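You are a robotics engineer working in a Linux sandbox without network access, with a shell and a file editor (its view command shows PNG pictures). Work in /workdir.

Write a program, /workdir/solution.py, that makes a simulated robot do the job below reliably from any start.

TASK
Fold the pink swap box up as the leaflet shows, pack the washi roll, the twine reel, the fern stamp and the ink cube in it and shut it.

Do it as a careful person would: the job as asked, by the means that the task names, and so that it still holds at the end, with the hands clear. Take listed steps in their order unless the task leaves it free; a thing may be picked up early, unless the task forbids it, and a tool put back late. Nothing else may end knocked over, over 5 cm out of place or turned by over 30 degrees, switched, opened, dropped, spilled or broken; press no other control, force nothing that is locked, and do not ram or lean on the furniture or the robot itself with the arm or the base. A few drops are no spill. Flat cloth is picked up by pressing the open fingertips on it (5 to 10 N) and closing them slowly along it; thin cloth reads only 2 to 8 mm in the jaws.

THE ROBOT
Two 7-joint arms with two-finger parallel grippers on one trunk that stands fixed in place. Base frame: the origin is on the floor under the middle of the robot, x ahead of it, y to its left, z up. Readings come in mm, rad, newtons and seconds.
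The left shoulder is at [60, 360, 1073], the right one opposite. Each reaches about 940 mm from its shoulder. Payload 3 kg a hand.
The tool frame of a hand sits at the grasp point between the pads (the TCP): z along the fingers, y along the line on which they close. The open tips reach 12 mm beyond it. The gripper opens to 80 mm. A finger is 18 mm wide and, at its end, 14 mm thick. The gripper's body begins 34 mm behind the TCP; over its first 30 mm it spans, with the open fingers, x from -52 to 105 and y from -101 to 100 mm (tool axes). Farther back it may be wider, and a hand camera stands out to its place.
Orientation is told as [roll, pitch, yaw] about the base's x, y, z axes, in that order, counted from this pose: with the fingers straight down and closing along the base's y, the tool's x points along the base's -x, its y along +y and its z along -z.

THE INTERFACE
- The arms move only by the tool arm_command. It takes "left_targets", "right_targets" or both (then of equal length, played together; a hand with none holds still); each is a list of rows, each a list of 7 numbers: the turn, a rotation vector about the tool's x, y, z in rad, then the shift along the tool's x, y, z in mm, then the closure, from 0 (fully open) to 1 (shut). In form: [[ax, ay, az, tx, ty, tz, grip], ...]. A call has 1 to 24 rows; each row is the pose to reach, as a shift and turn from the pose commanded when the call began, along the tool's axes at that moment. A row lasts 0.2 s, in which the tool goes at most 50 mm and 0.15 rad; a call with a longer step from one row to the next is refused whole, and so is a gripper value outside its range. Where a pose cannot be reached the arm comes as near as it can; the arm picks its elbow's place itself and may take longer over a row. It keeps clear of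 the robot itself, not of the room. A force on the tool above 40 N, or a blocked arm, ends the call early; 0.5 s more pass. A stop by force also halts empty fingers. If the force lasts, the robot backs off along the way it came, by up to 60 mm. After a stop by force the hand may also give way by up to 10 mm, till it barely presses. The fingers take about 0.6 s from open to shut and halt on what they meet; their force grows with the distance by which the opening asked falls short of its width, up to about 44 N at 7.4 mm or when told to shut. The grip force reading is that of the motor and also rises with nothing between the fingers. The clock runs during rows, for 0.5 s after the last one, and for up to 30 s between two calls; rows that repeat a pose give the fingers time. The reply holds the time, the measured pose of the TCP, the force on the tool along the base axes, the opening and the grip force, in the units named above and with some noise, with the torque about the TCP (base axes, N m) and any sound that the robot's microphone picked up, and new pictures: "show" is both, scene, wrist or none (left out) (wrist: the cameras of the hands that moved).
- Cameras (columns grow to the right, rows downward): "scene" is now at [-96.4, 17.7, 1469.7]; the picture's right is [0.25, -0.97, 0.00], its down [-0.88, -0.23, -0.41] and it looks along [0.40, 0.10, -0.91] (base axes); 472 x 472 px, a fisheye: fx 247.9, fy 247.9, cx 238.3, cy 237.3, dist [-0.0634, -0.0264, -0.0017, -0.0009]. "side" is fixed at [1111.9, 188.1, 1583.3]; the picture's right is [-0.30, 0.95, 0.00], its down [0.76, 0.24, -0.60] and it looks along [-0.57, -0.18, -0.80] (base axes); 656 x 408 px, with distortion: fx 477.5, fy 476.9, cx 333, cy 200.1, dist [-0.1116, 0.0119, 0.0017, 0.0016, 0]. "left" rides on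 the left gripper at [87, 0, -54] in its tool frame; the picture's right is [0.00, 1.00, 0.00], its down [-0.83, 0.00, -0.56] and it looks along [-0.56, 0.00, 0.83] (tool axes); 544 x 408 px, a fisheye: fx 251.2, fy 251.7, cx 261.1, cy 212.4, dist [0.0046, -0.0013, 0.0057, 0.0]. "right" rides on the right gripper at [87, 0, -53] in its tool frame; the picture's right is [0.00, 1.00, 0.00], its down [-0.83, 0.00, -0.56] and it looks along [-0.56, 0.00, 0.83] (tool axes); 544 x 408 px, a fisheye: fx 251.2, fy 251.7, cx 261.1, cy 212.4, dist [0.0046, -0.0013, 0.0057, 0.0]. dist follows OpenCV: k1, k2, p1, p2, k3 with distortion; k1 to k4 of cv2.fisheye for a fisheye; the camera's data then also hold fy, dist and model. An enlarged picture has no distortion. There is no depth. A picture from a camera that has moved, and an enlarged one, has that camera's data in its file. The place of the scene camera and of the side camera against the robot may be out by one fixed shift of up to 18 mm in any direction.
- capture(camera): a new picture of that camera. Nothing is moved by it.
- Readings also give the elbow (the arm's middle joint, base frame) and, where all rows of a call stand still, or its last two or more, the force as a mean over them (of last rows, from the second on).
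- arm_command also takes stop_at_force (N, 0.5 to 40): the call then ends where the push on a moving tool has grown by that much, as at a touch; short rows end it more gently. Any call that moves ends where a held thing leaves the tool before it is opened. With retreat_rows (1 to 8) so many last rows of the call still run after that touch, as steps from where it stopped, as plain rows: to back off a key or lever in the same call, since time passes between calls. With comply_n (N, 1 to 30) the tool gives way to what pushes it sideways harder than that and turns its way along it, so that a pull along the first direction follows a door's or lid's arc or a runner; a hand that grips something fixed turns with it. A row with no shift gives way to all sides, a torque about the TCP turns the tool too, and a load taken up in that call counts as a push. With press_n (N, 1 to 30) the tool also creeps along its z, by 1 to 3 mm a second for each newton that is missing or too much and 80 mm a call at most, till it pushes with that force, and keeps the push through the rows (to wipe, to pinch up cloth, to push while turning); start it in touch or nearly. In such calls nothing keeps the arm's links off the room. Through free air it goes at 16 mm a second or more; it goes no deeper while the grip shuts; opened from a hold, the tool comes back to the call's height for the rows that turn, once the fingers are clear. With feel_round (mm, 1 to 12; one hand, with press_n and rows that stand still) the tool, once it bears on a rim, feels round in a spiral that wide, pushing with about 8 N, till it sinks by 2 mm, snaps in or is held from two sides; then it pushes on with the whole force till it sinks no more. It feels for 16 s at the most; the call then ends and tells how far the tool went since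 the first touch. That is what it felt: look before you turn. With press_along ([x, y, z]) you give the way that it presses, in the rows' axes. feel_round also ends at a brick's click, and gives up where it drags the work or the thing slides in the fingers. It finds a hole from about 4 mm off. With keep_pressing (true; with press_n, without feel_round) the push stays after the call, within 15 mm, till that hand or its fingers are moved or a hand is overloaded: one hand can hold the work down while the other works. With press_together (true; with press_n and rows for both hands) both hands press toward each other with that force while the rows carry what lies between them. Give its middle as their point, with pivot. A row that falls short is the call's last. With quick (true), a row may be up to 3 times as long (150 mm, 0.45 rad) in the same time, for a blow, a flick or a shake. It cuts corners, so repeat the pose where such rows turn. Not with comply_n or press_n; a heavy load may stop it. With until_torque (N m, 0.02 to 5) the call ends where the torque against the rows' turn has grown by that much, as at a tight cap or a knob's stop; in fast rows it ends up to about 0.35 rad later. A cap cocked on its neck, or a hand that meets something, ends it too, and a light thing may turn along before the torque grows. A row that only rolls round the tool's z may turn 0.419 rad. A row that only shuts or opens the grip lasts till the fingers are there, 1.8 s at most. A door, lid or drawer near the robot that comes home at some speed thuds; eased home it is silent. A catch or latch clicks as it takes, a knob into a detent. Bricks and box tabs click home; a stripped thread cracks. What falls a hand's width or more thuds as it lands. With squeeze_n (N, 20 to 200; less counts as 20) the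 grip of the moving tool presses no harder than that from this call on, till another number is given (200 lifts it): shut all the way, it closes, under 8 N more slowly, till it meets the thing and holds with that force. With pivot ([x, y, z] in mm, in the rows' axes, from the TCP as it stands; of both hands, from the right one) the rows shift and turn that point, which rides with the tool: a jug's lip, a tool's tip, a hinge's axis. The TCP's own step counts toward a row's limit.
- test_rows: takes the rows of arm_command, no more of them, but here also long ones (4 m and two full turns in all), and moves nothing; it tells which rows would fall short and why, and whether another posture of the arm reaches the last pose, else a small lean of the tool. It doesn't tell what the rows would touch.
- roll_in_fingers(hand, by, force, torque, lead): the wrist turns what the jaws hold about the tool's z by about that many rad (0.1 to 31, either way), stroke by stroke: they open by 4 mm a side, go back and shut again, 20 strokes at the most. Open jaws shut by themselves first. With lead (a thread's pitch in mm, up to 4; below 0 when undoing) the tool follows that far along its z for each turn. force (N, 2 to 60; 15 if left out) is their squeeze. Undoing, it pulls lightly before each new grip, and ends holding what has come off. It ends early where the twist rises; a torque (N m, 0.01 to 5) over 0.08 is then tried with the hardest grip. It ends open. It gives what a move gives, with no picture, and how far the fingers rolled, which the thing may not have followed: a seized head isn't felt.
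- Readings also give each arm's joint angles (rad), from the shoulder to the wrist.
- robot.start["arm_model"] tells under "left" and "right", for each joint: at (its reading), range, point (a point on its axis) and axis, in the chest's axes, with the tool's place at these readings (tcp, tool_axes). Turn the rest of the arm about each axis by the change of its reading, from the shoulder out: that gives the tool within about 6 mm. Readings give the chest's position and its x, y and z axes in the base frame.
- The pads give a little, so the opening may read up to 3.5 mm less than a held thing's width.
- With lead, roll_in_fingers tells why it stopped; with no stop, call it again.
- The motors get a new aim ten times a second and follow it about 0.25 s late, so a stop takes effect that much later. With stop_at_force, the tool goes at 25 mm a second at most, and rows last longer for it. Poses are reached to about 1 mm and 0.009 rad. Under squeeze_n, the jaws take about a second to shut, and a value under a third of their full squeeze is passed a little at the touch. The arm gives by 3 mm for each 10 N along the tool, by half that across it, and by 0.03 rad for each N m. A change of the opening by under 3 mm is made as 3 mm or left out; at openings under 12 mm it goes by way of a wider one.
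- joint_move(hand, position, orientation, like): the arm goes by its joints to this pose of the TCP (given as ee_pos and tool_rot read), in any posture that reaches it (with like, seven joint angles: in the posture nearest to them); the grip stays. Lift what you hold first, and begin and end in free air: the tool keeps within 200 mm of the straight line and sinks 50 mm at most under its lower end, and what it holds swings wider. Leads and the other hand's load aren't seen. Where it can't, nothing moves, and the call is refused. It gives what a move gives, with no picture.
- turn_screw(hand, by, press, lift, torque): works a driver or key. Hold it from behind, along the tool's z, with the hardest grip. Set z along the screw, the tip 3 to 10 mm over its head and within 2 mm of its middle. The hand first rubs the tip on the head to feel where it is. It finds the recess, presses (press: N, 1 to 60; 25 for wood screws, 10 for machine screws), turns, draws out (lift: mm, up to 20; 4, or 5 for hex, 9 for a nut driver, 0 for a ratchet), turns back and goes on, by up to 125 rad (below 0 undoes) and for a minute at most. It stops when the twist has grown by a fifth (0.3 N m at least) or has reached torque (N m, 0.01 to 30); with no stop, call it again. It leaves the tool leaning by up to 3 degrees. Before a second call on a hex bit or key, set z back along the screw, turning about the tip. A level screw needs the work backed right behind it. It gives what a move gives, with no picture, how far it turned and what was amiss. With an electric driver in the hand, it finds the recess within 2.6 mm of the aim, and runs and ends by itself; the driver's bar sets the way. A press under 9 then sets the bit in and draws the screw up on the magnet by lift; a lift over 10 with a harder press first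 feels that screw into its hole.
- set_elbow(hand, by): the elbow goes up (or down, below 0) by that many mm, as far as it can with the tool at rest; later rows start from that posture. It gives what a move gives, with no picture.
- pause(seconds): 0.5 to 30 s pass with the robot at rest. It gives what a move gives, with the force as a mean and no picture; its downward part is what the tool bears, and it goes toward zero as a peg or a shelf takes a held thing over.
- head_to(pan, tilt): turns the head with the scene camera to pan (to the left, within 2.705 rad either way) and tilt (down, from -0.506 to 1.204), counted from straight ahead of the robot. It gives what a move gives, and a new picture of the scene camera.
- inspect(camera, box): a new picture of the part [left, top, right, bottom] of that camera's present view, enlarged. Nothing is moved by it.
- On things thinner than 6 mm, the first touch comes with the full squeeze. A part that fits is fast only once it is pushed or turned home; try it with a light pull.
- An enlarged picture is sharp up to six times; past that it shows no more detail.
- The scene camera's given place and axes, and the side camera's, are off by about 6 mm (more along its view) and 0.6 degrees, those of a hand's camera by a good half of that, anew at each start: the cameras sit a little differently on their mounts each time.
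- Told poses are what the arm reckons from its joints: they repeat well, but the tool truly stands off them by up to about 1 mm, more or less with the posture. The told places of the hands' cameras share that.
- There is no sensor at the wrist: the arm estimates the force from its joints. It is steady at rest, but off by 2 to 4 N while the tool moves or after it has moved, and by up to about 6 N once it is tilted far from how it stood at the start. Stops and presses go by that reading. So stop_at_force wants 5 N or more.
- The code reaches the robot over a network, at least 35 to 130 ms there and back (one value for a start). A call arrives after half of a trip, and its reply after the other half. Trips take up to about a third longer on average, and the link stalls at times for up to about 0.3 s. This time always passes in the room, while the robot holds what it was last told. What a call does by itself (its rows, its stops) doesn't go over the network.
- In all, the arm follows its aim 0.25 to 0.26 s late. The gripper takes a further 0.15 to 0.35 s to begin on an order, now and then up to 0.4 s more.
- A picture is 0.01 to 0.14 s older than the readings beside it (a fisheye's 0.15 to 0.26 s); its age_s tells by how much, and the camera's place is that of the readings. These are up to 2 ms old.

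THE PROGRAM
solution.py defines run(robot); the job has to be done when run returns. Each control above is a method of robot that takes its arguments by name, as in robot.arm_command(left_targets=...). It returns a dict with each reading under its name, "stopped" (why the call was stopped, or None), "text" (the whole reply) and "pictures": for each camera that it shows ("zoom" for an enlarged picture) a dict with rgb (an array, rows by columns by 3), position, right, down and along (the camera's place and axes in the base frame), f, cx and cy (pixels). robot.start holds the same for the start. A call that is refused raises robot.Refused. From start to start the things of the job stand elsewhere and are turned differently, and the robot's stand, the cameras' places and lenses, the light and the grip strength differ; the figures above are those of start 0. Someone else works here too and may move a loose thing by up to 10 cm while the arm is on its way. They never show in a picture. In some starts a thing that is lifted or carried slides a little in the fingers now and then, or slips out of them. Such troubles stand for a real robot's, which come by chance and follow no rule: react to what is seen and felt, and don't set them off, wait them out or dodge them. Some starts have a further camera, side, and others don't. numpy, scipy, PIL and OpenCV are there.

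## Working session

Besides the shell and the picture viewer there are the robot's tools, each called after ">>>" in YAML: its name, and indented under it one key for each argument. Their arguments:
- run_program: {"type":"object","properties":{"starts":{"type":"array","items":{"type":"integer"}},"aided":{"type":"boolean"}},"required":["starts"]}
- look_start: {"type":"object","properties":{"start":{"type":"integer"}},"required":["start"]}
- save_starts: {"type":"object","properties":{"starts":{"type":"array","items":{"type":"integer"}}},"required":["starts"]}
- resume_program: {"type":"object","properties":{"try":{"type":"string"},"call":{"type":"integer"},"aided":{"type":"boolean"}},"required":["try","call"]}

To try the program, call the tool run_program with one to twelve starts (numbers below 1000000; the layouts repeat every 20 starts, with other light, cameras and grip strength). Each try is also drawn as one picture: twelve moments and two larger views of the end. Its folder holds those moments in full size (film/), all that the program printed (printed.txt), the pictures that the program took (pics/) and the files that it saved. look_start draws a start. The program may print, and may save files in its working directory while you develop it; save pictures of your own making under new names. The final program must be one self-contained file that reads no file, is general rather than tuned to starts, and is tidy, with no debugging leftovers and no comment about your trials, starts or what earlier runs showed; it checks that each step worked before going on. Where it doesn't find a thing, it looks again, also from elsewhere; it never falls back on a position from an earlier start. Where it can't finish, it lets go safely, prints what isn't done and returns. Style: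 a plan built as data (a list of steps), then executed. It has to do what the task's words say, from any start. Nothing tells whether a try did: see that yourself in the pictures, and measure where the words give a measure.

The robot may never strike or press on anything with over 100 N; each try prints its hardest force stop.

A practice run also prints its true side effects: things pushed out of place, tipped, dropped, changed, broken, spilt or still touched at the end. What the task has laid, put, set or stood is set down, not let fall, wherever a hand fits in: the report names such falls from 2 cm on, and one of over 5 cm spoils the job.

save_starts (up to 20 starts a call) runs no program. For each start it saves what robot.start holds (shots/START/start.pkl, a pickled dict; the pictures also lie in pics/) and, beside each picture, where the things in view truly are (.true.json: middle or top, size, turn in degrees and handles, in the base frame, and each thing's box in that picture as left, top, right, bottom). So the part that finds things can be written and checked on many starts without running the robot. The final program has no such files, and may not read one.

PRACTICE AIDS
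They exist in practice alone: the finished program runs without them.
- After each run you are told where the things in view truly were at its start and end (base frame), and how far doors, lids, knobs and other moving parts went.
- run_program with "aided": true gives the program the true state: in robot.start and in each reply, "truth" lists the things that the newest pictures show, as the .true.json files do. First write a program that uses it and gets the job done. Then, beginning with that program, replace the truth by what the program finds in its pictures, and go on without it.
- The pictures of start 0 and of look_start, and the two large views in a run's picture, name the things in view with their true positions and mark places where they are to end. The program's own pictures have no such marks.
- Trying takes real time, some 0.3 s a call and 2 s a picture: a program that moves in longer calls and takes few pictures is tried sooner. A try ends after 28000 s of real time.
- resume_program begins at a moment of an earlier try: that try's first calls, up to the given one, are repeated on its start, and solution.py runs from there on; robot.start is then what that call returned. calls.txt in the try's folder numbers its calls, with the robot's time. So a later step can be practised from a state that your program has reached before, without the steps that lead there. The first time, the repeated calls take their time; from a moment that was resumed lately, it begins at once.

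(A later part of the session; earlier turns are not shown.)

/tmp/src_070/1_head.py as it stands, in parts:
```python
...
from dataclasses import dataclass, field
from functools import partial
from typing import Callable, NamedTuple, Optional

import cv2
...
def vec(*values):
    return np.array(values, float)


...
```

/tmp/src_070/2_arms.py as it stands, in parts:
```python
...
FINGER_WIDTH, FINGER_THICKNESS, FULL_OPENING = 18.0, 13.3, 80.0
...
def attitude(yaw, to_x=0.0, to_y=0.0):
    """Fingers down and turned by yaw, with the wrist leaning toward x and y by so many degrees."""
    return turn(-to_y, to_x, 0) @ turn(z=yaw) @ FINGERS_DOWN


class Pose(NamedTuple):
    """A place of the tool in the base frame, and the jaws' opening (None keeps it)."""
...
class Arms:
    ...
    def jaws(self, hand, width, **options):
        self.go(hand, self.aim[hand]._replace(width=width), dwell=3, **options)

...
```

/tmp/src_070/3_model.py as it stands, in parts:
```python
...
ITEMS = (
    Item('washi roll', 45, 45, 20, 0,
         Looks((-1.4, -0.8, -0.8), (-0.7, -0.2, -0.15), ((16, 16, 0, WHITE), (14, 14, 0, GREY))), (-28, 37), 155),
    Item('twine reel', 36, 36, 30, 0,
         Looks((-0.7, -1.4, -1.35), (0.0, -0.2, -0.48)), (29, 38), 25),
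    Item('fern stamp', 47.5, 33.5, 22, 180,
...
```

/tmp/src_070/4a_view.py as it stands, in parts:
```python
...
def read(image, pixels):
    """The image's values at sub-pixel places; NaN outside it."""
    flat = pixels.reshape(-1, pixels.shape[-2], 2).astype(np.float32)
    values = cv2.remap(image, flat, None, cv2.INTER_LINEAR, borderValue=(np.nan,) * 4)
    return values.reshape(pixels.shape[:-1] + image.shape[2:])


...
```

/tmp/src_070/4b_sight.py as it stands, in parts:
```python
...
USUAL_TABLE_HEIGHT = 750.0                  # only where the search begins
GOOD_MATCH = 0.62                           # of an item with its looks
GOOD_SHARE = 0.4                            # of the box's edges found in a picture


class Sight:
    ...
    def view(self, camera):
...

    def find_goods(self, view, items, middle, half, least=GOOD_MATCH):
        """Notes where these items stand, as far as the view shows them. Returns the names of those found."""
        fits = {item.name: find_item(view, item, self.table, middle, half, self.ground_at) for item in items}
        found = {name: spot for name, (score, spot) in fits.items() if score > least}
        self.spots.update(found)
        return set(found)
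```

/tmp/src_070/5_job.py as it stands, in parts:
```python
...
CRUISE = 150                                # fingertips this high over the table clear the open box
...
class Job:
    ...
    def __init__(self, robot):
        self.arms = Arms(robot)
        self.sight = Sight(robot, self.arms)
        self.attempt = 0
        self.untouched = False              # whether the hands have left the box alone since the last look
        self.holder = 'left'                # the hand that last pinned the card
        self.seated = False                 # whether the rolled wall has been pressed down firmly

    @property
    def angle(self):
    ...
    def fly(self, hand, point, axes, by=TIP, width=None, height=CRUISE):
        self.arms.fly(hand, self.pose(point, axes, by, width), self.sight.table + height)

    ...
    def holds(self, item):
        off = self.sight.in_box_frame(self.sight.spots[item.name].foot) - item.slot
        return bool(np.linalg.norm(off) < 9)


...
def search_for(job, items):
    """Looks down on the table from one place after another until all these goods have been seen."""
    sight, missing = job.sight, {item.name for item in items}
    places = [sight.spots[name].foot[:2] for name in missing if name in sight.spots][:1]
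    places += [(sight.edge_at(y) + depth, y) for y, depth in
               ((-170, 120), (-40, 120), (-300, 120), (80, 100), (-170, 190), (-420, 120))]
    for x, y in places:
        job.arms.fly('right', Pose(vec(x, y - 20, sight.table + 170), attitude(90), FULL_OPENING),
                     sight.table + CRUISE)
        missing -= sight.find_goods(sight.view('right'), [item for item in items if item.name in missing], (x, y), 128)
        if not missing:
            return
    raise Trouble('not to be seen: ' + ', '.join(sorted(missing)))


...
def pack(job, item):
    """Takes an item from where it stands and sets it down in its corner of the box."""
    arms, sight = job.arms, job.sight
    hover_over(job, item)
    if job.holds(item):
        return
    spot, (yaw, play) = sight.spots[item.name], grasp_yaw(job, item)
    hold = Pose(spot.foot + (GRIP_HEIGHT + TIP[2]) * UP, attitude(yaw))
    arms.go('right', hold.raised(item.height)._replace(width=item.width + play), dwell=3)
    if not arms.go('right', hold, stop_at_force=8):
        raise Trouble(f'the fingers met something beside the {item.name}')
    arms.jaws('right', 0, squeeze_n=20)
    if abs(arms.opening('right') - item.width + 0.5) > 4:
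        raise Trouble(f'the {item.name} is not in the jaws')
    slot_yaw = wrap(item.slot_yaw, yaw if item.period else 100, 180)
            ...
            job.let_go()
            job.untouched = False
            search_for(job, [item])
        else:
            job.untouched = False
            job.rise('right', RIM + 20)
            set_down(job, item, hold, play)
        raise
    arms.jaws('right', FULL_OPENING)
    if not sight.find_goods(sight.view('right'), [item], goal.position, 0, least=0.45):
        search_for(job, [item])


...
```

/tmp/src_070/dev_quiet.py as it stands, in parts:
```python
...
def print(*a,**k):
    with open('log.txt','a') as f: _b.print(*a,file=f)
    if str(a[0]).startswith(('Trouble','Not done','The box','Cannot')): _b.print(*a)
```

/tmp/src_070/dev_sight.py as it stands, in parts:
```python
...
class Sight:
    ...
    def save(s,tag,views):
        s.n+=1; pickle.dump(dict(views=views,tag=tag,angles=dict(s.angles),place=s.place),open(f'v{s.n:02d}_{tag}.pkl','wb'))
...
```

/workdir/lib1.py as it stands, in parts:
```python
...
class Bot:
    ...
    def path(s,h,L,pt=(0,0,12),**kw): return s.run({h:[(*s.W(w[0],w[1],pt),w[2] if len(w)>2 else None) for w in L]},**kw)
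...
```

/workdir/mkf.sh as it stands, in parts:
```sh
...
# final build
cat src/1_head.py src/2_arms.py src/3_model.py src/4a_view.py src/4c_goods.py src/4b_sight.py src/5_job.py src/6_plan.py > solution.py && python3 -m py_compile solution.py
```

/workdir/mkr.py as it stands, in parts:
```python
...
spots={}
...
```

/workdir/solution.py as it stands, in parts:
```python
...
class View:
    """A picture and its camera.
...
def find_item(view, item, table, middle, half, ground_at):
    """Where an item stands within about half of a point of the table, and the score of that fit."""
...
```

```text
truly, parts that move: pink swap box left side turns from 90 (shut) to 0 (open) degrees: 0 at the start, 0 to 140.9 on the way, 88.1 at the end; pink swap box left front ear turns from 90 (shut) to 0 (open) degrees: -0 at the start, -13.7 to 149.6 on the way, 89.5 at the end; pink swap box front wall turns from 90 (shut) to 0 (open) degrees: -0 at the start, -0 to 90.7 on the way, 89.3 at the end; pink swap box left back ear turns from 90 (shut) to 0 (open) degrees: 0 at the start, -13.7 to 153.5 on the way, 86 at the end; pink swap box wall top turns from 90 (shut) to 0 (open) degrees: 0 at the start, 0 to 97.9 on the way, 70.7 at the end; pink swap box inner wall turns from 90 (shut) to 0 (open) degrees: 0 at the start, 0 to 108 on the way, 103.8 at the end; pink swap box back wall turns from 90 (shut) to 0 (open) degrees: -0 at the start, -1 to 2.7 on the way, -0.1 at the end; journal cover turns from 0 (shut) to 192 (open) degrees: -0 at the start, -0 to -0 on the way, -0 at the end
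Not done: press its tabs home; raise the back wall; fold the far wing in; fold the tuck in; fold the near wing in; pack the washi roll; pack the twine reel; pack the fern stamp; pack the ink cube; slide the box into place; press the front wall level again; bring the lid over, wings inside; shut the lid, tuck inside

start 86026: the program ran to its end; ended at 1134 s after 689 calls; force stops 0; side effects: none; picture: runs/073_start86026/film.png
truly, at the start (base frame, mm): pink swap box middle [524.0, 225.0, 761.0], turned -1.0 degrees; washi roll middle [458.0, -81.0, 774.0], turned -20.0 degrees; pink swap box inside top [524.0, 227.0, 763.0], turned -1.0 degrees; twine reel middle [533.0, -108.0, 779.0], turned -20.0 degrees; fern stamp middle [431.0, -156.0, 775.0], turned -16.0 degrees; ink cube middle [506.0, -183.0, 774.0], turned -25.0 degrees; cream goods tray middle [482.0, -132.0, 766.0], turned -20.0 degrees; pink swap box back wall middle [526.0, 326.0, 761.0], turned to -0.0 degrees (shut 90.0, open 0.0); box leaflet middle [715.0, 350.0, 883.0], turned -90.0 degrees; pink swap box left side middle [428.0, 227.0, 761.0], turned to 0.0 degrees (shut 90.0, open 0.0); pink swap box right side middle [620.0, 224.0, 761.0], turned to 0.0 degrees (shut 90.0, open 0.0); pink swap box left back ear middle [430.0, 327.0, 761.0], turned to 0.0 degrees (shut 90.0, open 0.0); pink swap box front wall middle [523.0, 125.0, 761.0], turned to -0.0 degrees (shut 90.0, open 0.0); pink swap box right back ear middle [621.0, 324.0, 761.0], turned to 0.0 degrees (shut 90.0, open 0.0); pink swap box wall top middle [522.0, 100.0, 761.0], turned to 0.0 degrees (shut 90.0, open 0.0); pink swap box left front ear middle [427.0, 124.0, 761.0], turned to -0.0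 degrees (shut 90.0, open 0.0)
truly, at the end (base frame, mm): pink swap box middle [485.0, 138.0, 761.0], turned -5.0 degrees; washi roll middle [460.0, 177.0, 773.0], turned 41.0 degrees; pink swap box inside top [485.0, 140.0, 763.0], turned -5.0 degrees; twine reel middle [518.0, 173.0, 778.0], turned -90.0 degrees; fern stamp middle [512.0, 110.0, 774.0], turned -4.0 degrees; ink cube middle [454.0, 117.0, 773.0], turned -95.0 degrees; pink swap box wall top middle [478.0, 63.0, 805.0], turned to 90.4 degrees (shut 90.0, open 0.0); pink swap box front wall middle [478.0, 59.0, 783.0], turned to 89.3 degrees (shut 90.0, open 0.0); pink swap box inner wall middle [479.0, 66.0, 783.0], turned to 88.7 degrees (shut 90.0, open 0.0); pink swap box right front ear middle [525.0, 59.0, 783.0], turned to 89.5 degrees (shut 90.0, open 0.0); pink swap box left front ear middle [431.0, 67.0, 783.0], turned to 89.5 degrees (shut 90.0, open 0.0); pink swap box lid flap middle [479.0, 73.0, 782.0], turned to 98.3 degrees (shut 90.0, open 0.0); cream goods tray middle [482.0, -132.0, 766.0], turned -20.0 degrees; box leaflet middle [715.0, 350.0, 883.0], turned -90.0 degrees; pink swap box lid middle [485.0, 143.0, 802.0], turned to 91.7 degrees (shut 90.0, open 0.0); pink swap box back wall middle [491.0, 217.0, 783.0], turned to 90.6 degrees (shut 90.0, open 0.0)
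truly, parts that move: pink swap box back wall turns from 90 (shut) to 0 (open) degrees: -0 at the start, -1.1 to 90.6 on the way, 90.6 at the end; pink swap box left side turns from 90 (shut) to 0 (open) degrees: 0 at the start, 0 to 140.5 on the way, 89.3 at the end; pink swap box right side turns from 90 (shut) to 0 (open) degrees: 0 at the start, 0 to 139.5 on the way, 89.3 at the end; pink swap box left back ear turns from 90 (shut) to 0 (open) degrees: 0 at the start, -12.8 to 150.4 on the way, 90 at the end; pink swap box front wall turns from 90 (shut) to 0 (open) degrees: -0 at the start, -0 to 90.8 on the way, 89.3 at the end; pink swap box right back ear turns from 90 (shut) to 0 (open) degrees: 0 at the start, -10.7 to 152.1 on the way, 90 at the end; pink swap box wall top turns from 90 (shut) to 0 (open) degrees: 0 at the start, 0 to 98.1 on the way, 90.4 at the end; pink swap box left front ear turns from 90 (shut) to 0 (open) degrees: -0 at the start, -12.8 to 150.6 on the way, 89.5 at the end
The box is folded, packed and shut.

start 97147: the program ran to its end; ended at 1095 s after 657 calls; force stops 0; side effects: none; picture: runs/073_start97147/film.png
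truly, at the start (base frame, mm): pink swap box middle [541.0, 128.0, 761.0], turned 6.0 degrees; washi roll middle [585.0, -123.0, 774.0], turned -105.0 degrees; pink swap box inside top [541.0, 130.0, 763.0], turned 6.0 degrees; twine reel middle [564.0, -200.0, 779.0], turned -105.0 degrees; fern stamp middle [508.0, -102.0, 775.0], turned -101.0 degrees; ink cube middle [487.0, -179.0, 774.0], turned -110.0 degrees; box leaflet middle [757.0, 256.0, 883.0], turned -91.0 degrees; pink swap box back wall middle [531.0, 228.0, 761.0], turned to -0.0 degrees (shut 90.0, open 0.0); pink swap box right back ear middle [626.0, 237.0, 761.0], turned to 0.0 degrees (shut 90.0, open 0.0); pink swap box lid middle [521.0, 323.0, 761.0], turned to 0.0 degrees (shut 90.0, open 0.0); pink swap box right lid wing middle [606.0, 335.0, 761.0], turned to 0.0 degrees (shut 90.0, open 0.0); pink swap box right side middle [636.0, 138.0, 761.0], turned to 0.0 degrees (shut 90.0, open 0.0); pink swap box left back ear middle [436.0, 218.0, 761.0], turned to 0.0 degrees (shut 90.0, open 0.0); journal cover middle [782.0, -235.0, 799.0], turned to -0.0 degrees (shut 0.0, open 192.0); pink swap box left lid wing middle [435.0, 317.0, 761.0], turned to 0.0 degrees (shut 90.0, open 0.0); cream goods tray middle [536.0, -151.0, 766.0], turned -105.0 degrees
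truly, at the end (base frame, mm): pink swap box middle [523.0, 134.0, 761.0], turned -6.0 degrees; washi roll middle [497.0, 176.0, 773.0], turned -47.0 degrees; pink swap box inside top [523.0, 136.0, 763.0], turned -6.0 degrees; twine reel middle [558.0, 169.0, 778.0], turned -176.0 degrees; fern stamp middle [549.0, 106.0, 774.0], turned 175.0 degrees; ink cube middle [492.0, 113.0, 773.0], turned 173.0 degrees; pink swap box wall top middle [515.0, 59.0, 805.0], turned to 89.8 degrees (shut 90.0, open 0.0); pink swap box front wall middle [515.0, 55.0, 783.0], turned to 89.3 degrees (shut 90.0, open 0.0); pink swap box inner wall middle [516.0, 63.0, 783.0], turned to 89.2 degrees (shut 90.0, open 0.0); pink swap box lid flap middle [516.0, 68.0, 783.0], turned to 95.7 degrees (shut 90.0, open 0.0); pink swap box left front ear middle [468.0, 64.0, 783.0], turned to 89.5 degrees (shut 90.0, open 0.0); pink swap box right front ear middle [562.0, 54.0, 783.0], turned to 89.5 degrees (shut 90.0, open 0.0); cream goods tray middle [535.0, -151.0, 766.0], turned -105.0 degrees; pink swap box lid middle [524.0, 139.0, 802.0], turned to 91.4 degrees (shut 90.0, open 0.0); pink swap box back wall middle [531.0, 213.0, 783.0], turned to 90.6 degrees (shut 90.0, open 0.0); pink swap box left back ear middle [481.0, 215.0, 783.0], turned to 90.0 degrees (shut 90.0, open 0.0)
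truly, parts that move: pink swap box back wall turns from 90 (shut) to 0 (open) degrees: -0 at the start, -1.2 to 90.6 on the way, 90.6 at the end; pink swap box right back ear turns from 90 (shut) to 0 (open) degrees: 0 at the start, -13.6 to 153.1 on the way, 90 at the end; pink swap box lid turns from 90 (shut) to 0 (open) degrees: 0 at the start, -0.4 to 91.4 on the way, 91.4 at the end; pink swap box right lid wing turns from 90 (shut) to 0 (open) degrees: 0 at the start, 0 to 101.5 on the way, 87.4 at the end; pink swap box right side turns from 90 (shut) to 0 (open) degrees: 0 at the start, 0 to 140.9 on the way, 89.2 at the end; pink swap box left back ear turns from 90 (shut) to 0 (open) degrees: 0 at the start, -12.6 to 153.3 on the way, 90 at the end; journal cover turns from 0 (shut) to 192 (open) degrees: -0 at the start, -0 to -0 on the way, -0 at the end; pink swap box left lid wing turns from 90 (shut) to 0 (open) degrees: 0 at the start, 0 to 107.6 on the way, 87.4 at the end
The box is folded, packed and shut.

start 108268: the program ran to its end; ended at 943 s after 630 calls; force stops 0; side effects: washi roll was let fall 5 cm into its place; picture: runs/073_start108268/film.png
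truly, at the start (base frame, mm): pink swap box middle [650.0, 86.0, 761.0], turned -2.0 degrees; washi roll middle [677.0, -186.0, 774.0], turned -105.0 degrees; pink swap box inside top [650.0, 88.0, 763.0], turned -2.0 degrees; twine reel middle [657.0, -263.0, 779.0], turned -105.0 degrees; fern stamp middle [600.0, -166.0, 775.0], turned -101.0 degrees; ink cube middle [580.0, -243.0, 774.0], turned -110.0 degrees; pink swap box back wall middle [654.0, 187.0, 761.0], turned to -0.0 degrees (shut 90.0, open 0.0); pink swap box left back ear middle [559.0, 190.0, 761.0], turned to 0.0 degrees (shut 90.0, open 0.0); pink swap box left side middle [555.0, 90.0, 761.0], turned to 0.0 degrees (shut 90.0, open 0.0); pink swap box right back ear middle [749.0, 183.0, 761.0], turned to 0.0 degrees (shut 90.0, open 0.0); pink swap box right side middle [746.0, 83.0, 761.0], turned to 0.0 degrees (shut 90.0, open 0.0); box leaflet middle [865.0, 250.0, 883.0], turned -90.0 degrees; pink swap box lid middle [658.0, 283.0, 761.0], turned to 0.0 degrees (shut 90.0, open 0.0); pink swap box front wall middle [646.0, -14.0, 761.0], turned to -0.0 degrees (shut 90.0, open 0.0); cream goods tray middle [629.0, -214.0, 766.0], turned -105.0 degrees; pink swap box left lid wing middle [572.0, 289.0, 761.0], turned to 0.0 degrees (shut 90.0, open 0.0)
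truly, at the end (base frame, mm): pink swap box middle [583.0, 59.0, 761.0], turned 0.0 degrees; washi roll middle [653.0, -122.0, 778.0], turned -90.0 degrees; pink swap box inside top [583.0, 61.0, 763.0], turned 0.0 degrees; twine reel middle [657.0, -263.0, 779.0], turned -105.0 degrees; fern stamp middle [600.0, -166.0, 775.0], turned -101.0 degrees; ink cube middle [580.0, -243.0, 774.0], turned -110.0 degrees; pink swap box lid flap middle [584.0, 318.0, 822.0], turned to 93.4 degrees (shut 90.0, open 0.0); pink swap box lid middle [584.0, 253.0, 787.0], turned to 7.1 degrees (shut 90.0, open 0.0); pink swap box left lid wing middle [506.0, 252.0, 801.0], turned to 58.8 degrees (shut 90.0, open 0.0); pink swap box right lid wing middle [663.0, 251.0, 801.0], turned to 55.1 degrees (shut 90.0, open 0.0); pink swap box wall top middle [583.0, -17.0, 805.0], turned to 89.1 degrees (shut 90.0, open 0.0); pink swap box front wall middle [582.0, -20.0, 783.0], turned to 89.3 degrees (shut 90.0, open 0.0); pink swap box inner wall middle [583.0, -13.0, 783.0], turned to 89.9 degrees (shut 90.0, open 0.0); pink swap box right front ear middle [630.0, -17.0, 783.0], turned to 89.5 degrees (shut 90.0, open 0.0); pink swap box left front ear middle [535.0, -16.0, 783.0], turned to 89.5 degrees (shut 90.0, open 0.0); cream goods tray middle [629.0, -214.0, 766.0], turned -105.0 degrees
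truly, parts that move: pink swap box back wall turns from 90 (shut) to 0 (open) degrees: -0 at the start, -1.1 to 8.1 on the way, 8.1 at the end; pink swap box left back ear turns from 90 (shut) to 0 (open) degrees: 0 at the start, -10.3 to 152.1 on the way, 88.9 at the end; pink swap box left side turns from 90 (shut) to 0 (open) degrees: 0 at the start, 0 to 139.3 on the way, 89.5 at the end; pink swap box right back ear turns from 90 (shut) to 0 (open) degrees: 0 at the start, -11.8 to 151.3 on the way, 88.3 at the end; pink swap box right side turns from 90 (shut) to 0 (open) degrees: 0 at the start, 0 to 140 on the way, 89.5 at the end; pink swap box lid turns from 90 (shut) to 0 (open) degrees: 0 at the start, -0.4 to 33.9 on the way, 7.1 at the end; pink swap box front wall turns from 90 (shut) to 0 (open) degrees: -0 at the start, -0 to 90.7 on the way, 89.3 at the end; pink swap box left lid wing turns from 90 (shut) to 0 (open) degrees: 0 at the start, -0.1 to 110.5 on the way, 58.8 at the end
Trouble in "pack the washi roll": stopped in row 4 (right hand): the held thing left the tool; the commanded pose is now the measured one
Trouble in "pack the washi roll": the washi roll does not stay in its place
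Trouble in "pack the washi roll": the washi roll does not stay in its place
Trouble in "pack the washi roll": the washi roll does not stay in its place
Trouble in "pack the washi roll": the washi roll does not stay in its place
Trouble in "pack the washi roll": the washi roll does not stay in its place
Not done: pack the washi roll; pack the twine reel; pack the fern stamp; pack the ink cube; slide the box into place; press the front wall level again; bring the lid over, wings inside; shut the lid, tuck inside

start 219389: the program ran to its end; ended at 1121 s after 660 calls; force stops 0; side effects: none; picture: runs/073_start219389/film.png
truly, at the start (base frame, mm): pink swap box middle [530.0, 88.0, 761.0], turned 18.0 degrees; washi roll middle [533.0, -227.0, 774.0], turned -176.0 degrees; pink swap box inside top [529.0, 89.0, 763.0], turned 18.0 degrees; twine reel middle [454.0, -233.0, 779.0], turned -176.0 degrees; fern stamp middle [527.0, -147.0, 775.0], turned -172.0 degrees; ink cube middle [448.0, -153.0, 774.0], turned 179.0 degrees; box leaflet middle [765.0, 250.0, 883.0], turned -90.0 degrees; pink swap box right side middle [621.0, 116.0, 761.0], turned to 0.0 degrees (shut 90.0, open 0.0); pink swap box right back ear middle [591.0, 212.0, 761.0], turned to 0.0 degrees (shut 90.0, open 0.0); pink swap box right front ear middle [652.0, 18.0, 761.0], turned to -0.0 degrees (shut 90.0, open 0.0); pink swap box back wall middle [499.0, 184.0, 761.0], turned to -0.0 degrees (shut 90.0, open 0.0); pink swap box front wall middle [560.0, -9.0, 761.0], turned to -0.0 degrees (shut 90.0, open 0.0); cream goods tray middle [490.0, -190.0, 766.0], turned -176.0 degrees; pink swap box wall top middle [568.0, -32.0, 761.0], turned to -0.0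 degrees (shut 90.0, open 0.0); pink swap box right lid wing middle [552.0, 303.0, 761.0], turned to 0.0 degrees (shut 90.0, open 0.0); pink swap box inner wall middle [575.0, -56.0, 761.0], turned to 0.0 degrees (shut 90.0, open 0.0)
truly, at the end (base frame, mm): pink swap box middle [521.0, 139.0, 761.0], turned -4.0 degrees; washi roll middle [495.0, 177.0, 773.0], turned -115.0 degrees; pink swap box inside top [521.0, 140.0, 763.0], turned -4.0 degrees; twine reel middle [554.0, 174.0, 778.0], turned 116.0 degrees; fern stamp middle [548.0, 111.0, 774.0], turned 177.0 degrees; ink cube middle [490.0, 117.0, 773.0], turned 86.0 degrees; pink swap box wall top middle [516.0, 63.0, 805.0], turned to 89.8 degrees (shut 90.0, open 0.0); pink swap box front wall middle [516.0, 60.0, 783.0], turned to 89.3 degrees (shut 90.0, open 0.0); pink swap box inner wall middle [516.0, 67.0, 783.0], turned to 89.2 degrees (shut 90.0, open 0.0); pink swap box right front ear middle [563.0, 60.0, 783.0], turned to 89.5 degrees (shut 90.0, open 0.0); pink swap box left front ear middle [469.0, 66.0, 783.0], turned to 89.5 degrees (shut 90.0, open 0.0); pink swap box lid flap middle [517.0, 74.0, 782.0], turned to 103.1 degrees (shut 90.0, open 0.0); pink swap box back wall middle [527.0, 217.0, 783.0], turned to 90.6 degrees (shut 90.0, open 0.0); pink swap box lid middle [521.0, 143.0, 802.0], turned to 91.7 degrees (shut 90.0, open 0.0); cream goods tray middle [490.0, -190.0, 766.0], turned -176.0 degrees; pink swap box left back ear middle [477.0, 218.0, 783.0], turned to 90.0 degrees (shut 90.0, open 0.0)
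truly, parts that move: pink swap box right side turns from 90 (shut) to 0 (open) degrees: 0 at the start, 0 to 141 on the way, 89.3 at the end; pink swap box right back ear turns from 90 (shut) to 0 (open) degrees: 0 at the start, -13.8 to 152.4 on the way, 90 at the end; pink swap box right front ear turns from 90 (shut) to 0 (open) degrees: -0 at the start, -13.8 to 152 on the way, 89.5 at the end; pink swap box back wall turns from 90 (shut) to 0 (open) degrees: -0 at the start, -1.1 to 90.6 on the way, 90.6 at the end; pink swap box front wall turns from 90 (shut) to 0 (open) degrees: -0 at the start, -0 to 90.6 on the way, 89.3 at the end; pink swap box wall top turns from 90 (shut) to 0 (open) degrees: -0 at the start, -0 to 97.4 on the way, 89.8 at the end; pink swap box right lid wing turns from 90 (shut) to 0 (open) degrees: 0 at the start, 0 to 107.5 on the way, 87.4 at the end; pink swap box inner wall turns from 90 (shut) to 0 (open) degrees: 0 at the start, 0 to 109.5 on the way, 89.2 at the end
The box is folded, packed and shut.
```

```bash
cd /workdir; ls runs/073_start42642/pics/*right.png | tail -52 | xargs -n1 basename | tr '\n' ' '; echo; ls runs/073_start108268/pics/*right.png | tail -60 | xargs -n1 basename | tr '\n' ' '; cat src/4c_goods.py; sed -n '/^class Item/,$p' src/3_model.py
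```

```text
536_right.png 540_right.png 551_right.png 556_right.png 560_right.png 572_right.png 576_right.png 580_right.png 583_right.png 586_right.png 589_right.png 592_right.png 595_right.png 599_right.png 602_right.png 606_right.png 610_right.png 613_right.png 616_right.png 619_right.png 622_right.png 625_right.png 628_right.png 631_right.png 635_right.png 640_right.png 643_right.png 646_right.png 649_right.png 652_right.png 655_right.png 658_right.png 661_right.png 665_right.png 669_right.png 672_right.png 675_right.png 679_right.png 682_right.png 685_right.png 688_right.png 691_right.png 695_right.png 699_right.png 702_right.png 705_right.png 708_right.png 711_right.png 714_right.png 717_right.png 721_right.png 725_right.png 
246_right.png 272_right.png 293_right.png 319_right.png 356_right.png 376_right.png 389_right.png 419_right.png 446_right.png 475_right.png 502_right.png 516_right.png 521_right.png 530_right.png 535_right.png 539_right.png 542_right.png 545_right.png 548_right.png 551_right.png 554_right.png 557_right.png 560_right.png 565_right.png 569_right.png 572_right.png 575_right.png 578_right.png 581_right.png 584_right.png 587_right.png 590_right.png 594_right.png 598_right.png 601_right.png 604_right.png 607_right.png 610_right.png 613_right.png 616_right.png 620_right.png 624_right.png 628_right.png 631_right.png 634_right.png 637_right.png 640_right.png 643_right.png 646_right.png 649_right.png 653_right.png 657_right.png 660_right.png 663_right.png 666_right.png 669_right.png 672_right.png 675_right.png 679_right.png 683_right.png # ---------------------------------------------------------------------------------------------- the goods in pictures

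TINTS = np.array([[2.5, -2.5, 0], [0, -2.5, 2.5], [1 / 3, 1 / 3, 1 / 3]], np.float32).T
TEMPLATE_HALF = 54


def distance_to(item, yaw, points):
    """How far points that are counted from an item's middle lie outside its outline."""
    if not item.period:
        return np.linalg.norm(points, axis=-1) - item.width / 2
    return (abs(points @ turn(z=yaw)[:2, :2]) - (item.length / 2, item.width / 2)).max(axis=-1)


def paint_item(item, yaw, step, ground, eye):
    """An item and a margin of ground as seen from eye, drawn on the plane of its top, and their mask."""
    points = np.dstack(np.meshgrid(*[np.arange(-TEMPLATE_HALF, TEMPLATE_HALF + step / 2, step)] * 2))
    body = np.min([distance_to(item, yaw, points + (points - eye[:2]) * depth / eye[2])
                   for depth in span(0, item.height, 4)], axis=0)
    layers = [(body + 1, item.looks.side), (distance_to(item, yaw, points), item.looks.top)]
    for a, b, angle, colour in item.looks.marks:
        layers.append((b * (np.linalg.norm(points @ turn(z=yaw + angle)[:2, :2] / (a, b), axis=2) - 1), colour))
    picture = np.zeros(3) + ground
    for distance, colour in layers:
        picture = picture + np.clip(0.5 - distance / 2, 0, 1)[..., None] * (colour - picture)
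    return (picture @ TINTS).astype(np.float32), (body < 5).astype(np.float32)


def match_item(view, item, top, half, step, yaws, ground):
    """The best fit of an item round a point at the height of its top: its score up to 1, place and yaw."""
    image = np.log(view.from_above(view.rgb, top, half + TEMPLATE_HALF, step) + 20) @ TINTS
    unseen = np.isnan(image[..., 0])
    image[unseen] = 0
    best = -1.0, top, 0.0

    def sums(values, weights):
        return cv2.matchTemplate(values.astype(np.float32), weights, cv2.TM_CCORR)

    for yaw in yaws:
        template, mask = paint_item(item, yaw, step, ground, view.position - top)
        mask /= mask.sum()
        template -= np.tensordot(mask, template)
        variance = sums((image ** 2).sum(axis=2), mask) - sum(sums(image[..., k], mask) ** 2 for k in range(3))
        score = 2 * sums(image, template * mask[..., None]) / (variance + np.tensordot(mask, template ** 2).sum())
        score[sums(unseen, mask) > 0.08] = -1
        _, value, _, spot = cv2.minMaxLoc(score)
        if value > best[0]:
            best = value, top + vec(*vec(*spot) * step - half, 0), yaw
    return best


def find_item(view, item, table, middle, half, ground_at):
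    """Where an item stands within about half of a point of the table, and the score of that fit."""
    tiles = np.arange(-(half // 64), half // 64 + 1) * 64
    tops = [vec(middle[0] + x, middle[1] + y, table + FOOT + item.height) for x in tiles for y in tiles]
    yaws = np.arange(0, item.period or 1, 15)
    _, top, yaw = max((match_item(view, item, top, 36, 2, yaws, ground_at(top)) for top in tops),
                      key=lambda fit: fit[0])
    yaws = yaw + span(-12, 12, 1.5) if item.period else yaws
    score, top, yaw = match_item(view, item, top, 5, 0.5, yaws, ground_at(top))
    return score, Spot(top - item.height * UP, yaw)


class Item(NamedTuple):
    """One of the goods: its size and looks, and where and with which yaw of the hand it is set in the box."""
    name: str
    length: float
    width: float                            # the size that the jaws close on
    height: float
    period: float                           # the least turn that leaves it as it was; 0 for a round thing
    looks: Looks
    slot: tuple
    slot_yaw: float


WHITE, GREY, BOX_PINK = (0.05, 0.08, 0.05), (-0.8, -0.8, -0.8), (-0.15, -0.6, -0.45)
ITEMS = (
    Item('washi roll', 45, 45, 20, 0,
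         Looks((-1.4, -0.8, -0.8), (-0.7, -0.2, -0.15), ((16, 16, 0, WHITE), (14, 14, 0, GREY))), (-28, 37), 155),
    Item('twine reel', 36, 36, 30, 0,
         Looks((-0.7, -1.4, -1.35), (0.0, -0.2, -0.48)), (29, 38), 25),
    Item('fern stamp', 47.5, 33.5, 22, 180,
         Looks((-0.55, -0.8, -1.1), (0.16, 0.05, -0.18), ((22, 6.5, 31, (-0.4, -0.5, -0.7)),)), (29, -23), 180),
    Item('ink cube', 33, 33, 21, 90,
         Looks((-0.9, -1.2, -1.4), (-0.58, -0.9, -1.15), ((13.5, 13.5, 0, WHITE),)), (-30, -23), 180),
)
FOOT = 3.5                                  # the goods stand about this high: on the tray or on the card
TRAY_HALF, GOODS_HALF = 85.0, 40.0          # from the tray's middle to its rim and to the rows of goods


class Spot(NamedTuple):
    """Where an item stands: the middle of its foot in the base frame, and its turn."""
    foot: np.ndarray
    yaw: float
```

```bash
cd /workdir; python3 -c "
from PIL import Image
L=[('42642',n) for n in ('586','589','592','714','717','721')]+[('108268',n) for n in ('535','539','542','545','548','551')]
o=Image.new('RGB',(3*500,4*340))
for k,(s,n) in enumerate(L):
    i=Image.open(f'runs/073_start{s}/pics/{n}_right.png').crop((22,20,522,360))
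    o.paste(i,((k%3)*500,(k//3)*340))
o.save('my/slips.png')"
```

```text
(no output)
```

View /workdir/my/slips.png

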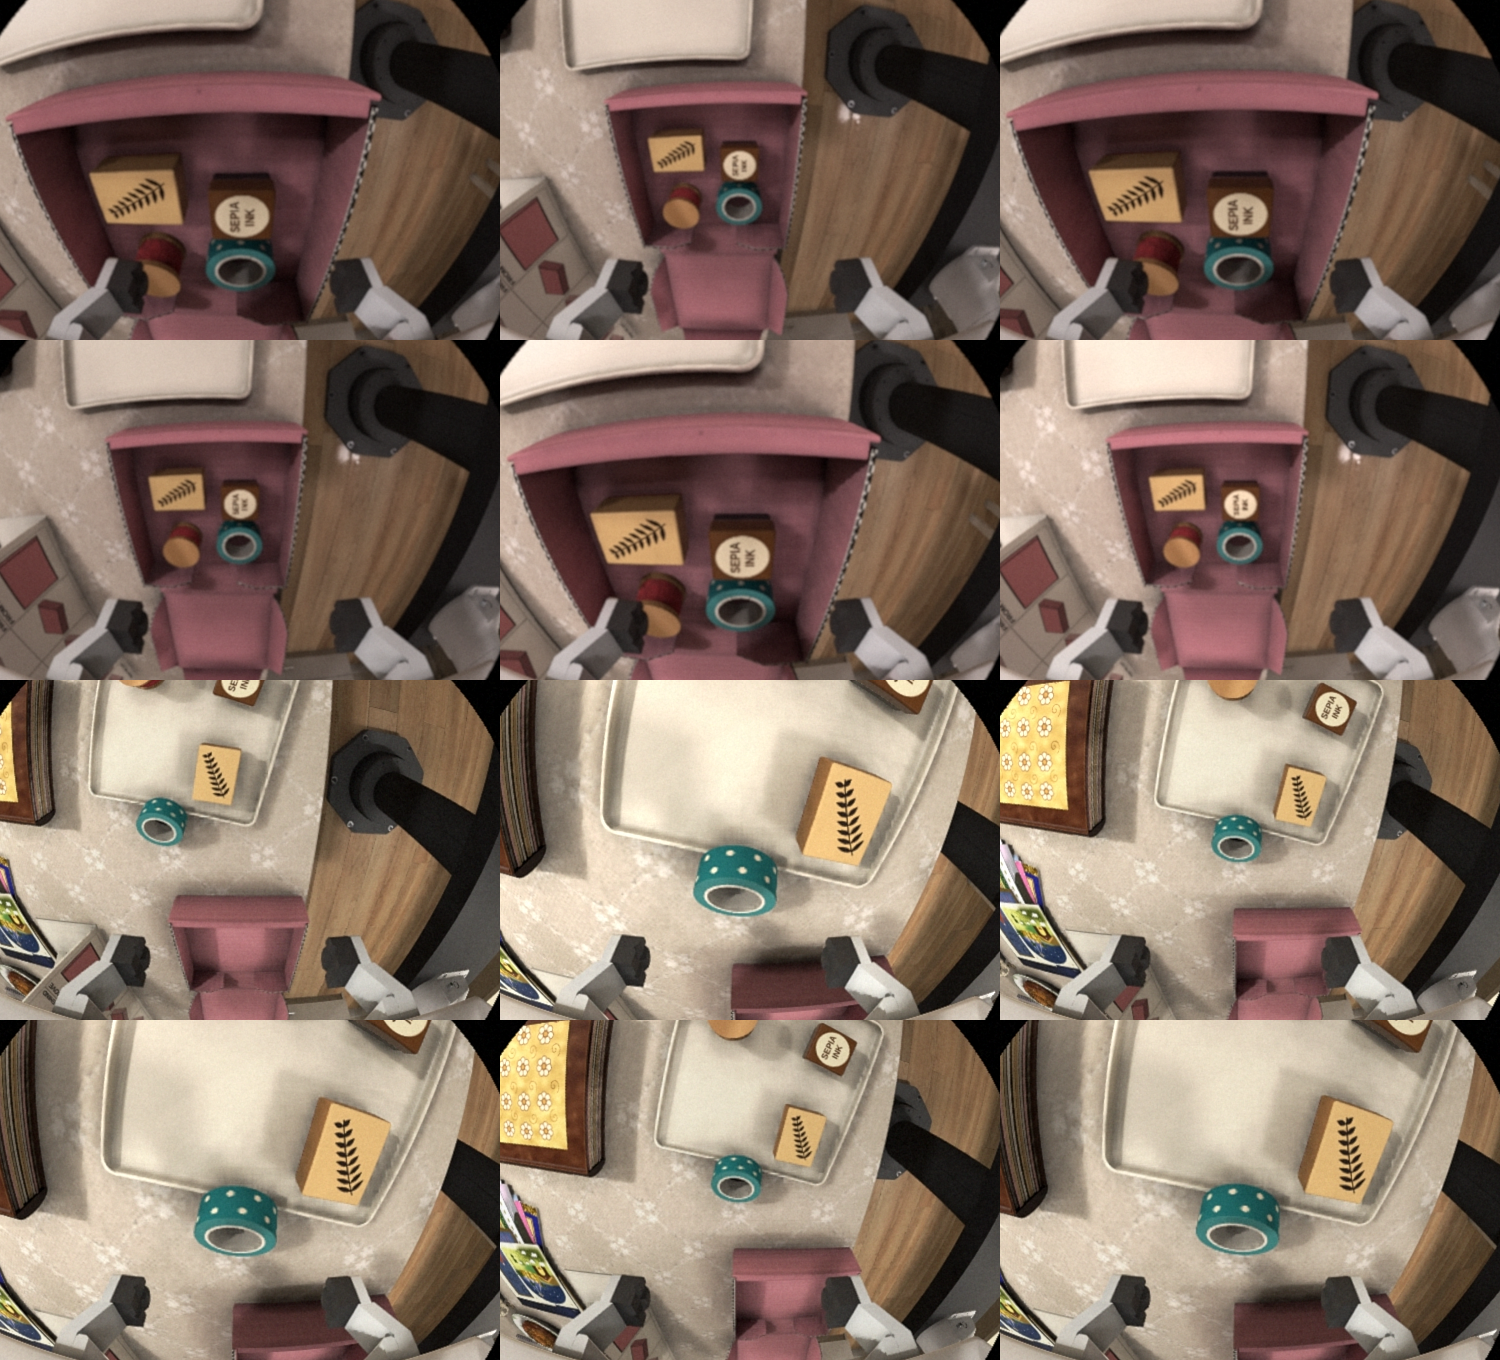

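```bash
cd /workdir; grep -l "left the tool" runs/*/printed.txt | while read f; do echo "$f: $(grep 'left the tool' $f | sed 's/(right hand).*//' | tr '\n' ';' | cut -c1-150) $(tail -1 $f | cut -c1-40)"; done; cat > /tmp/sc.py <<'E'
import sys,json,glob,numpy as np,cv2
sys.path.insert(0,'/workdir')
import solution as S
from PIL import Image
def load(p):
    d=json.load(open(p+'.json')); d['rgb']=np.array(Image.open(p+'.png').convert('RGB')); return d
for run,k,mid,ground,ns in (('42642',3,(555,72),S.BOX_PINK,'576 580 583 586 589 592 595'),('108268',0,(653,-122),(0,0,0),'530 535 539 542 545')):
    for n in ns.split():
        pic=load(f'runs/073_start{run}/pics/{n}_right'); v=S.View(pic,'right',np.zeros(6))
        sc,sp=S.find_item(v,S.ITEMS[k],760,mid,0,lambda p:ground)
        print(run,n,np.round(pic['position']),round(sc,2),sp.foot.round(),round(sp.yaw))
E
python3 /tmp/sc.py; awk '$2>905 && $2<975' runs/073_start42642/calls.txt | awk '{printf "%s:%s:%s  ",$1,$2,substr($4,1,4)} END{print ""}'; grep -n "^RIM\|^WALL\|^FLOOR\|^CARD\|^LID\|^WING\|^TUCK\|^FRONT\|^SIDE\|^EAR" src/3_model.py
```

```text
runs/030_start0/printed.txt:    STOP stopped in row 5 ; 295.6 end l tip[ 12.2 100.4  68.2] F[ 1.
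runs/031_start0/printed.txt:    STOP stopped in row 4 ;[[1.0, 0.0, 0.0004], [0.0, 1.0, 0.0001], [-0.0004, -0.0001, 1.0]] | head pan, tilt: [0.257, 1.145] | stopped in row 4 ; 299.1 end l tip[ 12.4 100.2  69. ] F[-0.
runs/054_start105/printed.txt: Trouble in "pack the washi roll": stopped in row 14 ; The box is folded, packed and shut.
runs/060_start125/printed.txt: Trouble in "pack the twine reel": stopped in row 3 ; The box is folded, packed and shut.
runs/060_start134/printed.txt: Trouble in "pack the fern stamp": stopped in row 1 ; The box is folded, packed and shut.
runs/069_start1002/printed.txt: Trouble in "pack the fern stamp": stopped in row 3 ; The box is folded, packed and shut.
runs/070_start1007/printed.txt: Trouble in "pack the washi roll": stopped in row 3 ; The box is folded, packed and shut.
runs/073_start108268/printed.txt: Trouble in "pack the washi roll": stopped in row 4 ; Not done: pack the washi roll; pack the 
runs/073_start42642/printed.txt: Trouble in "pack the ink cube": stopped in row 2 ; Not done: pack the ink cube; slide the b
42642 576 [ 583. -185.  985.] 0.6 [556.  68. 764.] -8
42642 580 [556. -17. 888.] 0.61 [557.  66. 764.] 0
42642 583 [558. -37. 983.] 0.64 [557.  66. 764.] 0
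42642 586 [557. -18. 887.] 0.61 [556.  66. 764.] 0
42642 589 [557. -38. 982.] 0.64 [558.  66. 764.] 0
42642 592 [558. -17. 888.] 0.61 [556.  66. 764.] 0
42642 595 [557. -37. 984.] 0.64 [558.  67. 764.] 0
108268 530 [ 634. -194.  984.] 0.65 [ 656. -122.  764.] 0
108268 535 [ 581. -209.  986.] 0.63 [ 656. -122.  764.] 0
108268 539 [ 654. -207.  888.] 0.53 [ 656. -121.  764.] 0
108268 542 [ 654. -228.  983.] 0.63 [ 656. -122.  764.] 0
108268 545 [ 653. -207.  888.] 0.54 [ 656. -120.  764.] 0
531:905.1:arm_  532:905.2:capt  533:907.5:arm_  534:908.9:arm_  535:909.0:capt  536:912.4:arm_  537:913.3:arm_  538:913.4:capt  539:915.8:arm_  540:917.1:arm_  541:917.2:capt  542:920.6:arm_  543:921.5:arm_  544:921.6:capt  545:924.0:arm_  546:925.4:arm_  547:925.4:capt  548:928.9:arm_  549:929.8:arm_  550:929.9:capt  551:933.0:arm_  552:933.9:arm_  553:934.0:capt  554:934.1:capt  555:934.2:insp  556:936.5:arm_  557:937.9:arm_  558:937.9:capt  559:941.3:arm_  560:942.3:arm_  561:942.4:capt  562:944.8:arm_  563:946.1:arm_  564:946.2:capt  565:949.6:arm_  566:950.5:arm_  567:950.6:capt  568:953.0:arm_  569:954.4:arm_  570:954.5:capt  571:957.9:arm_  572:958.8:arm_  573:958.9:capt  574:961.3:arm_  575:962.6:arm_  576:962.7:capt  577:966.1:arm_  578:967.1:arm_  579:967.2:capt  580:970.2:arm_  581:971.2:arm_  582:971.2:capt  583:971.3:capt  584:971.4:insp  585:973.6:arm_  
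3:CARD = 2.8
4:FLOOR_X, FLOOR_Y = 74.0, 79.0               # from the middle to the creases round the floor
5:WALL, WALL_TOP = 43.5, 6.0
6:LID_X, LID_LENGTH = 70.0, 145.5
7:SIDE_WIDTH, WING_WIDTH, TUCK_WIDTH = 42.0, 33.5, 35.0
8:EAR_Y = 75.5
9:RIM = WALL + CARD                           # height of the standing walls
10:FRONT_MIDDLE = -FLOOR_Y + WALL_TOP / 2      # y of the middle of the double front wall
```

```bash
cd /workdir; python3 - <<'E'
p='src/4b_sight.py'
s=open(p).read()
old=s[s.index("    def find_goods(self"):]
new='''    def find_goods(self, view, items, middle, half, least=GOOD_MATCH):
        """Notes where these items stand, as far as the view shows them. Returns the names of those found."""
        found = set()
        for item in items:
            score, spot = find_item(view, item, self.table, middle, half, self.ground_at)
            known = {name for name, there in self.spots.items() if np.linalg.norm(there.foot - spot.foot) < 12}
            if score > GOOD_MATCH or score > (FAIR_MATCH if item.name in known else least) and known <= {item.name}:
                self.spots[item.name] = spot
                found.add(item.name)
        return found

'''
s=s.replace(old,new)
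s=s.replace("GOOD_MATCH = 0.62                           # of an item with its looks\n","GOOD_MATCH = 0.62                           # of an item with its looks\nFAIR_MATCH = 0.42                           # enough where the item is known to be; it may lean or stand in shade\n")
open(p,'w').write(s)

p='src/5_job.py'
s=open(p).read()
s=s.replace('''    for x, y in places:
        job.arms.fly('right', Pose(vec(x, y - 20, sight.table + 170), attitude(90), FULL_OPENING),
                     sight.table + CRUISE)
        missing -= sight.find_goods(sight.view('right'), [item for item in items if item.name in missing], (x, y), 128)
        if not missing:
            return
''','''    for least, (x, y) in product((GOOD_MATCH, FAIR_MATCH), places):
        job.arms.fly('right', Pose(vec(x, y - 20, sight.table + 170), attitude(90), FULL_OPENING),
                     sight.table + CRUISE)
        wanted = [item for item in items if item.name in missing]
        missing -= sight.find_goods(sight.view('right'), wanted, (x, y), 128, least)
        if not missing:
            return
''')
s=s.replace('''        self.seated = False                 # whether the rolled wall has been pressed down firmly
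''','''        self.seated = False                 # whether the rolled wall has been pressed down firmly
        self.placed = set()                 # the goods that have been set down in the box
''')
s=s.replace("        return bool(np.linalg.norm(off) < 9)\n","        return item.name in self.placed and bool(np.linalg.norm(off) < 9)\n")
s=s.replace('''    if job.holds(item):
        return
    spot,''','''    spot,''')
s=s.replace('''    arms.jaws('right', FULL_OPENING)
    if not sight.find_goods(sight.view('right'), [item], goal.position, 0, least=0.45):
''','''    job.placed.add(item.name)
    sight.spots[item.name] = spot._replace(foot=vec(*goal.position[:2], spot.foot[2]))
    arms.jaws('right', FULL_OPENING)
    if not sight.find_goods(sight.view('right'), [item], goal.position, 0):
''')
open(p,'w').write(s)
p='src/1_head.py'
s=open(p).read()
s=s.replace("from functools import partial\n","from functools import partial\nfrom itertools import product\n")
open(p,'w').write(s)
E
sed -n 40,60p mkr.py; cat src/dev_quiet.py; wc -l src/dev_*.py; ls -d runs/068*; grep -n "washi\|near wing" runs/068_start160/log.txt | cut -c1-110 | head -8; ls runs/068_start160/*.pkl | tail -14
```

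```text
    job.arms.clicks=2; job.seated=True
    k=[i for i,st in enumerate(PLAN) if {step!r} in st.name][0]
    for st in PLAN[k:k+STEPS]:
        if not carry_out(job,st): print('Not done',st.name); return
    print('The box part is done')
STEPS=30
''')
subprocess.run(['./mkd.sh','/tmp/dev_resume.py'],check=True)
import builtins as _b
def print(*a,**k):
    with open('log.txt','a') as f: _b.print(*a,file=f)
    if str(a[0]).startswith(('Trouble','Not done','The box','Cannot')): _b.print(*a)
   71 src/dev_log.py
    6 src/dev_pack.py
    4 src/dev_quiet.py
   61 src/dev_sight.py
   24 src/dev_tail.py
  166 total
runs/068_start132
runs/068_start136
runs/068_start137
runs/068_start138
runs/068_start139
runs/068_start140
runs/068_start149
runs/068_start151grep: runs/068_start160/log.txt: No such file or directory
ls: cannot access 'runs/068_start160/*.pkl': No such file or directory
```

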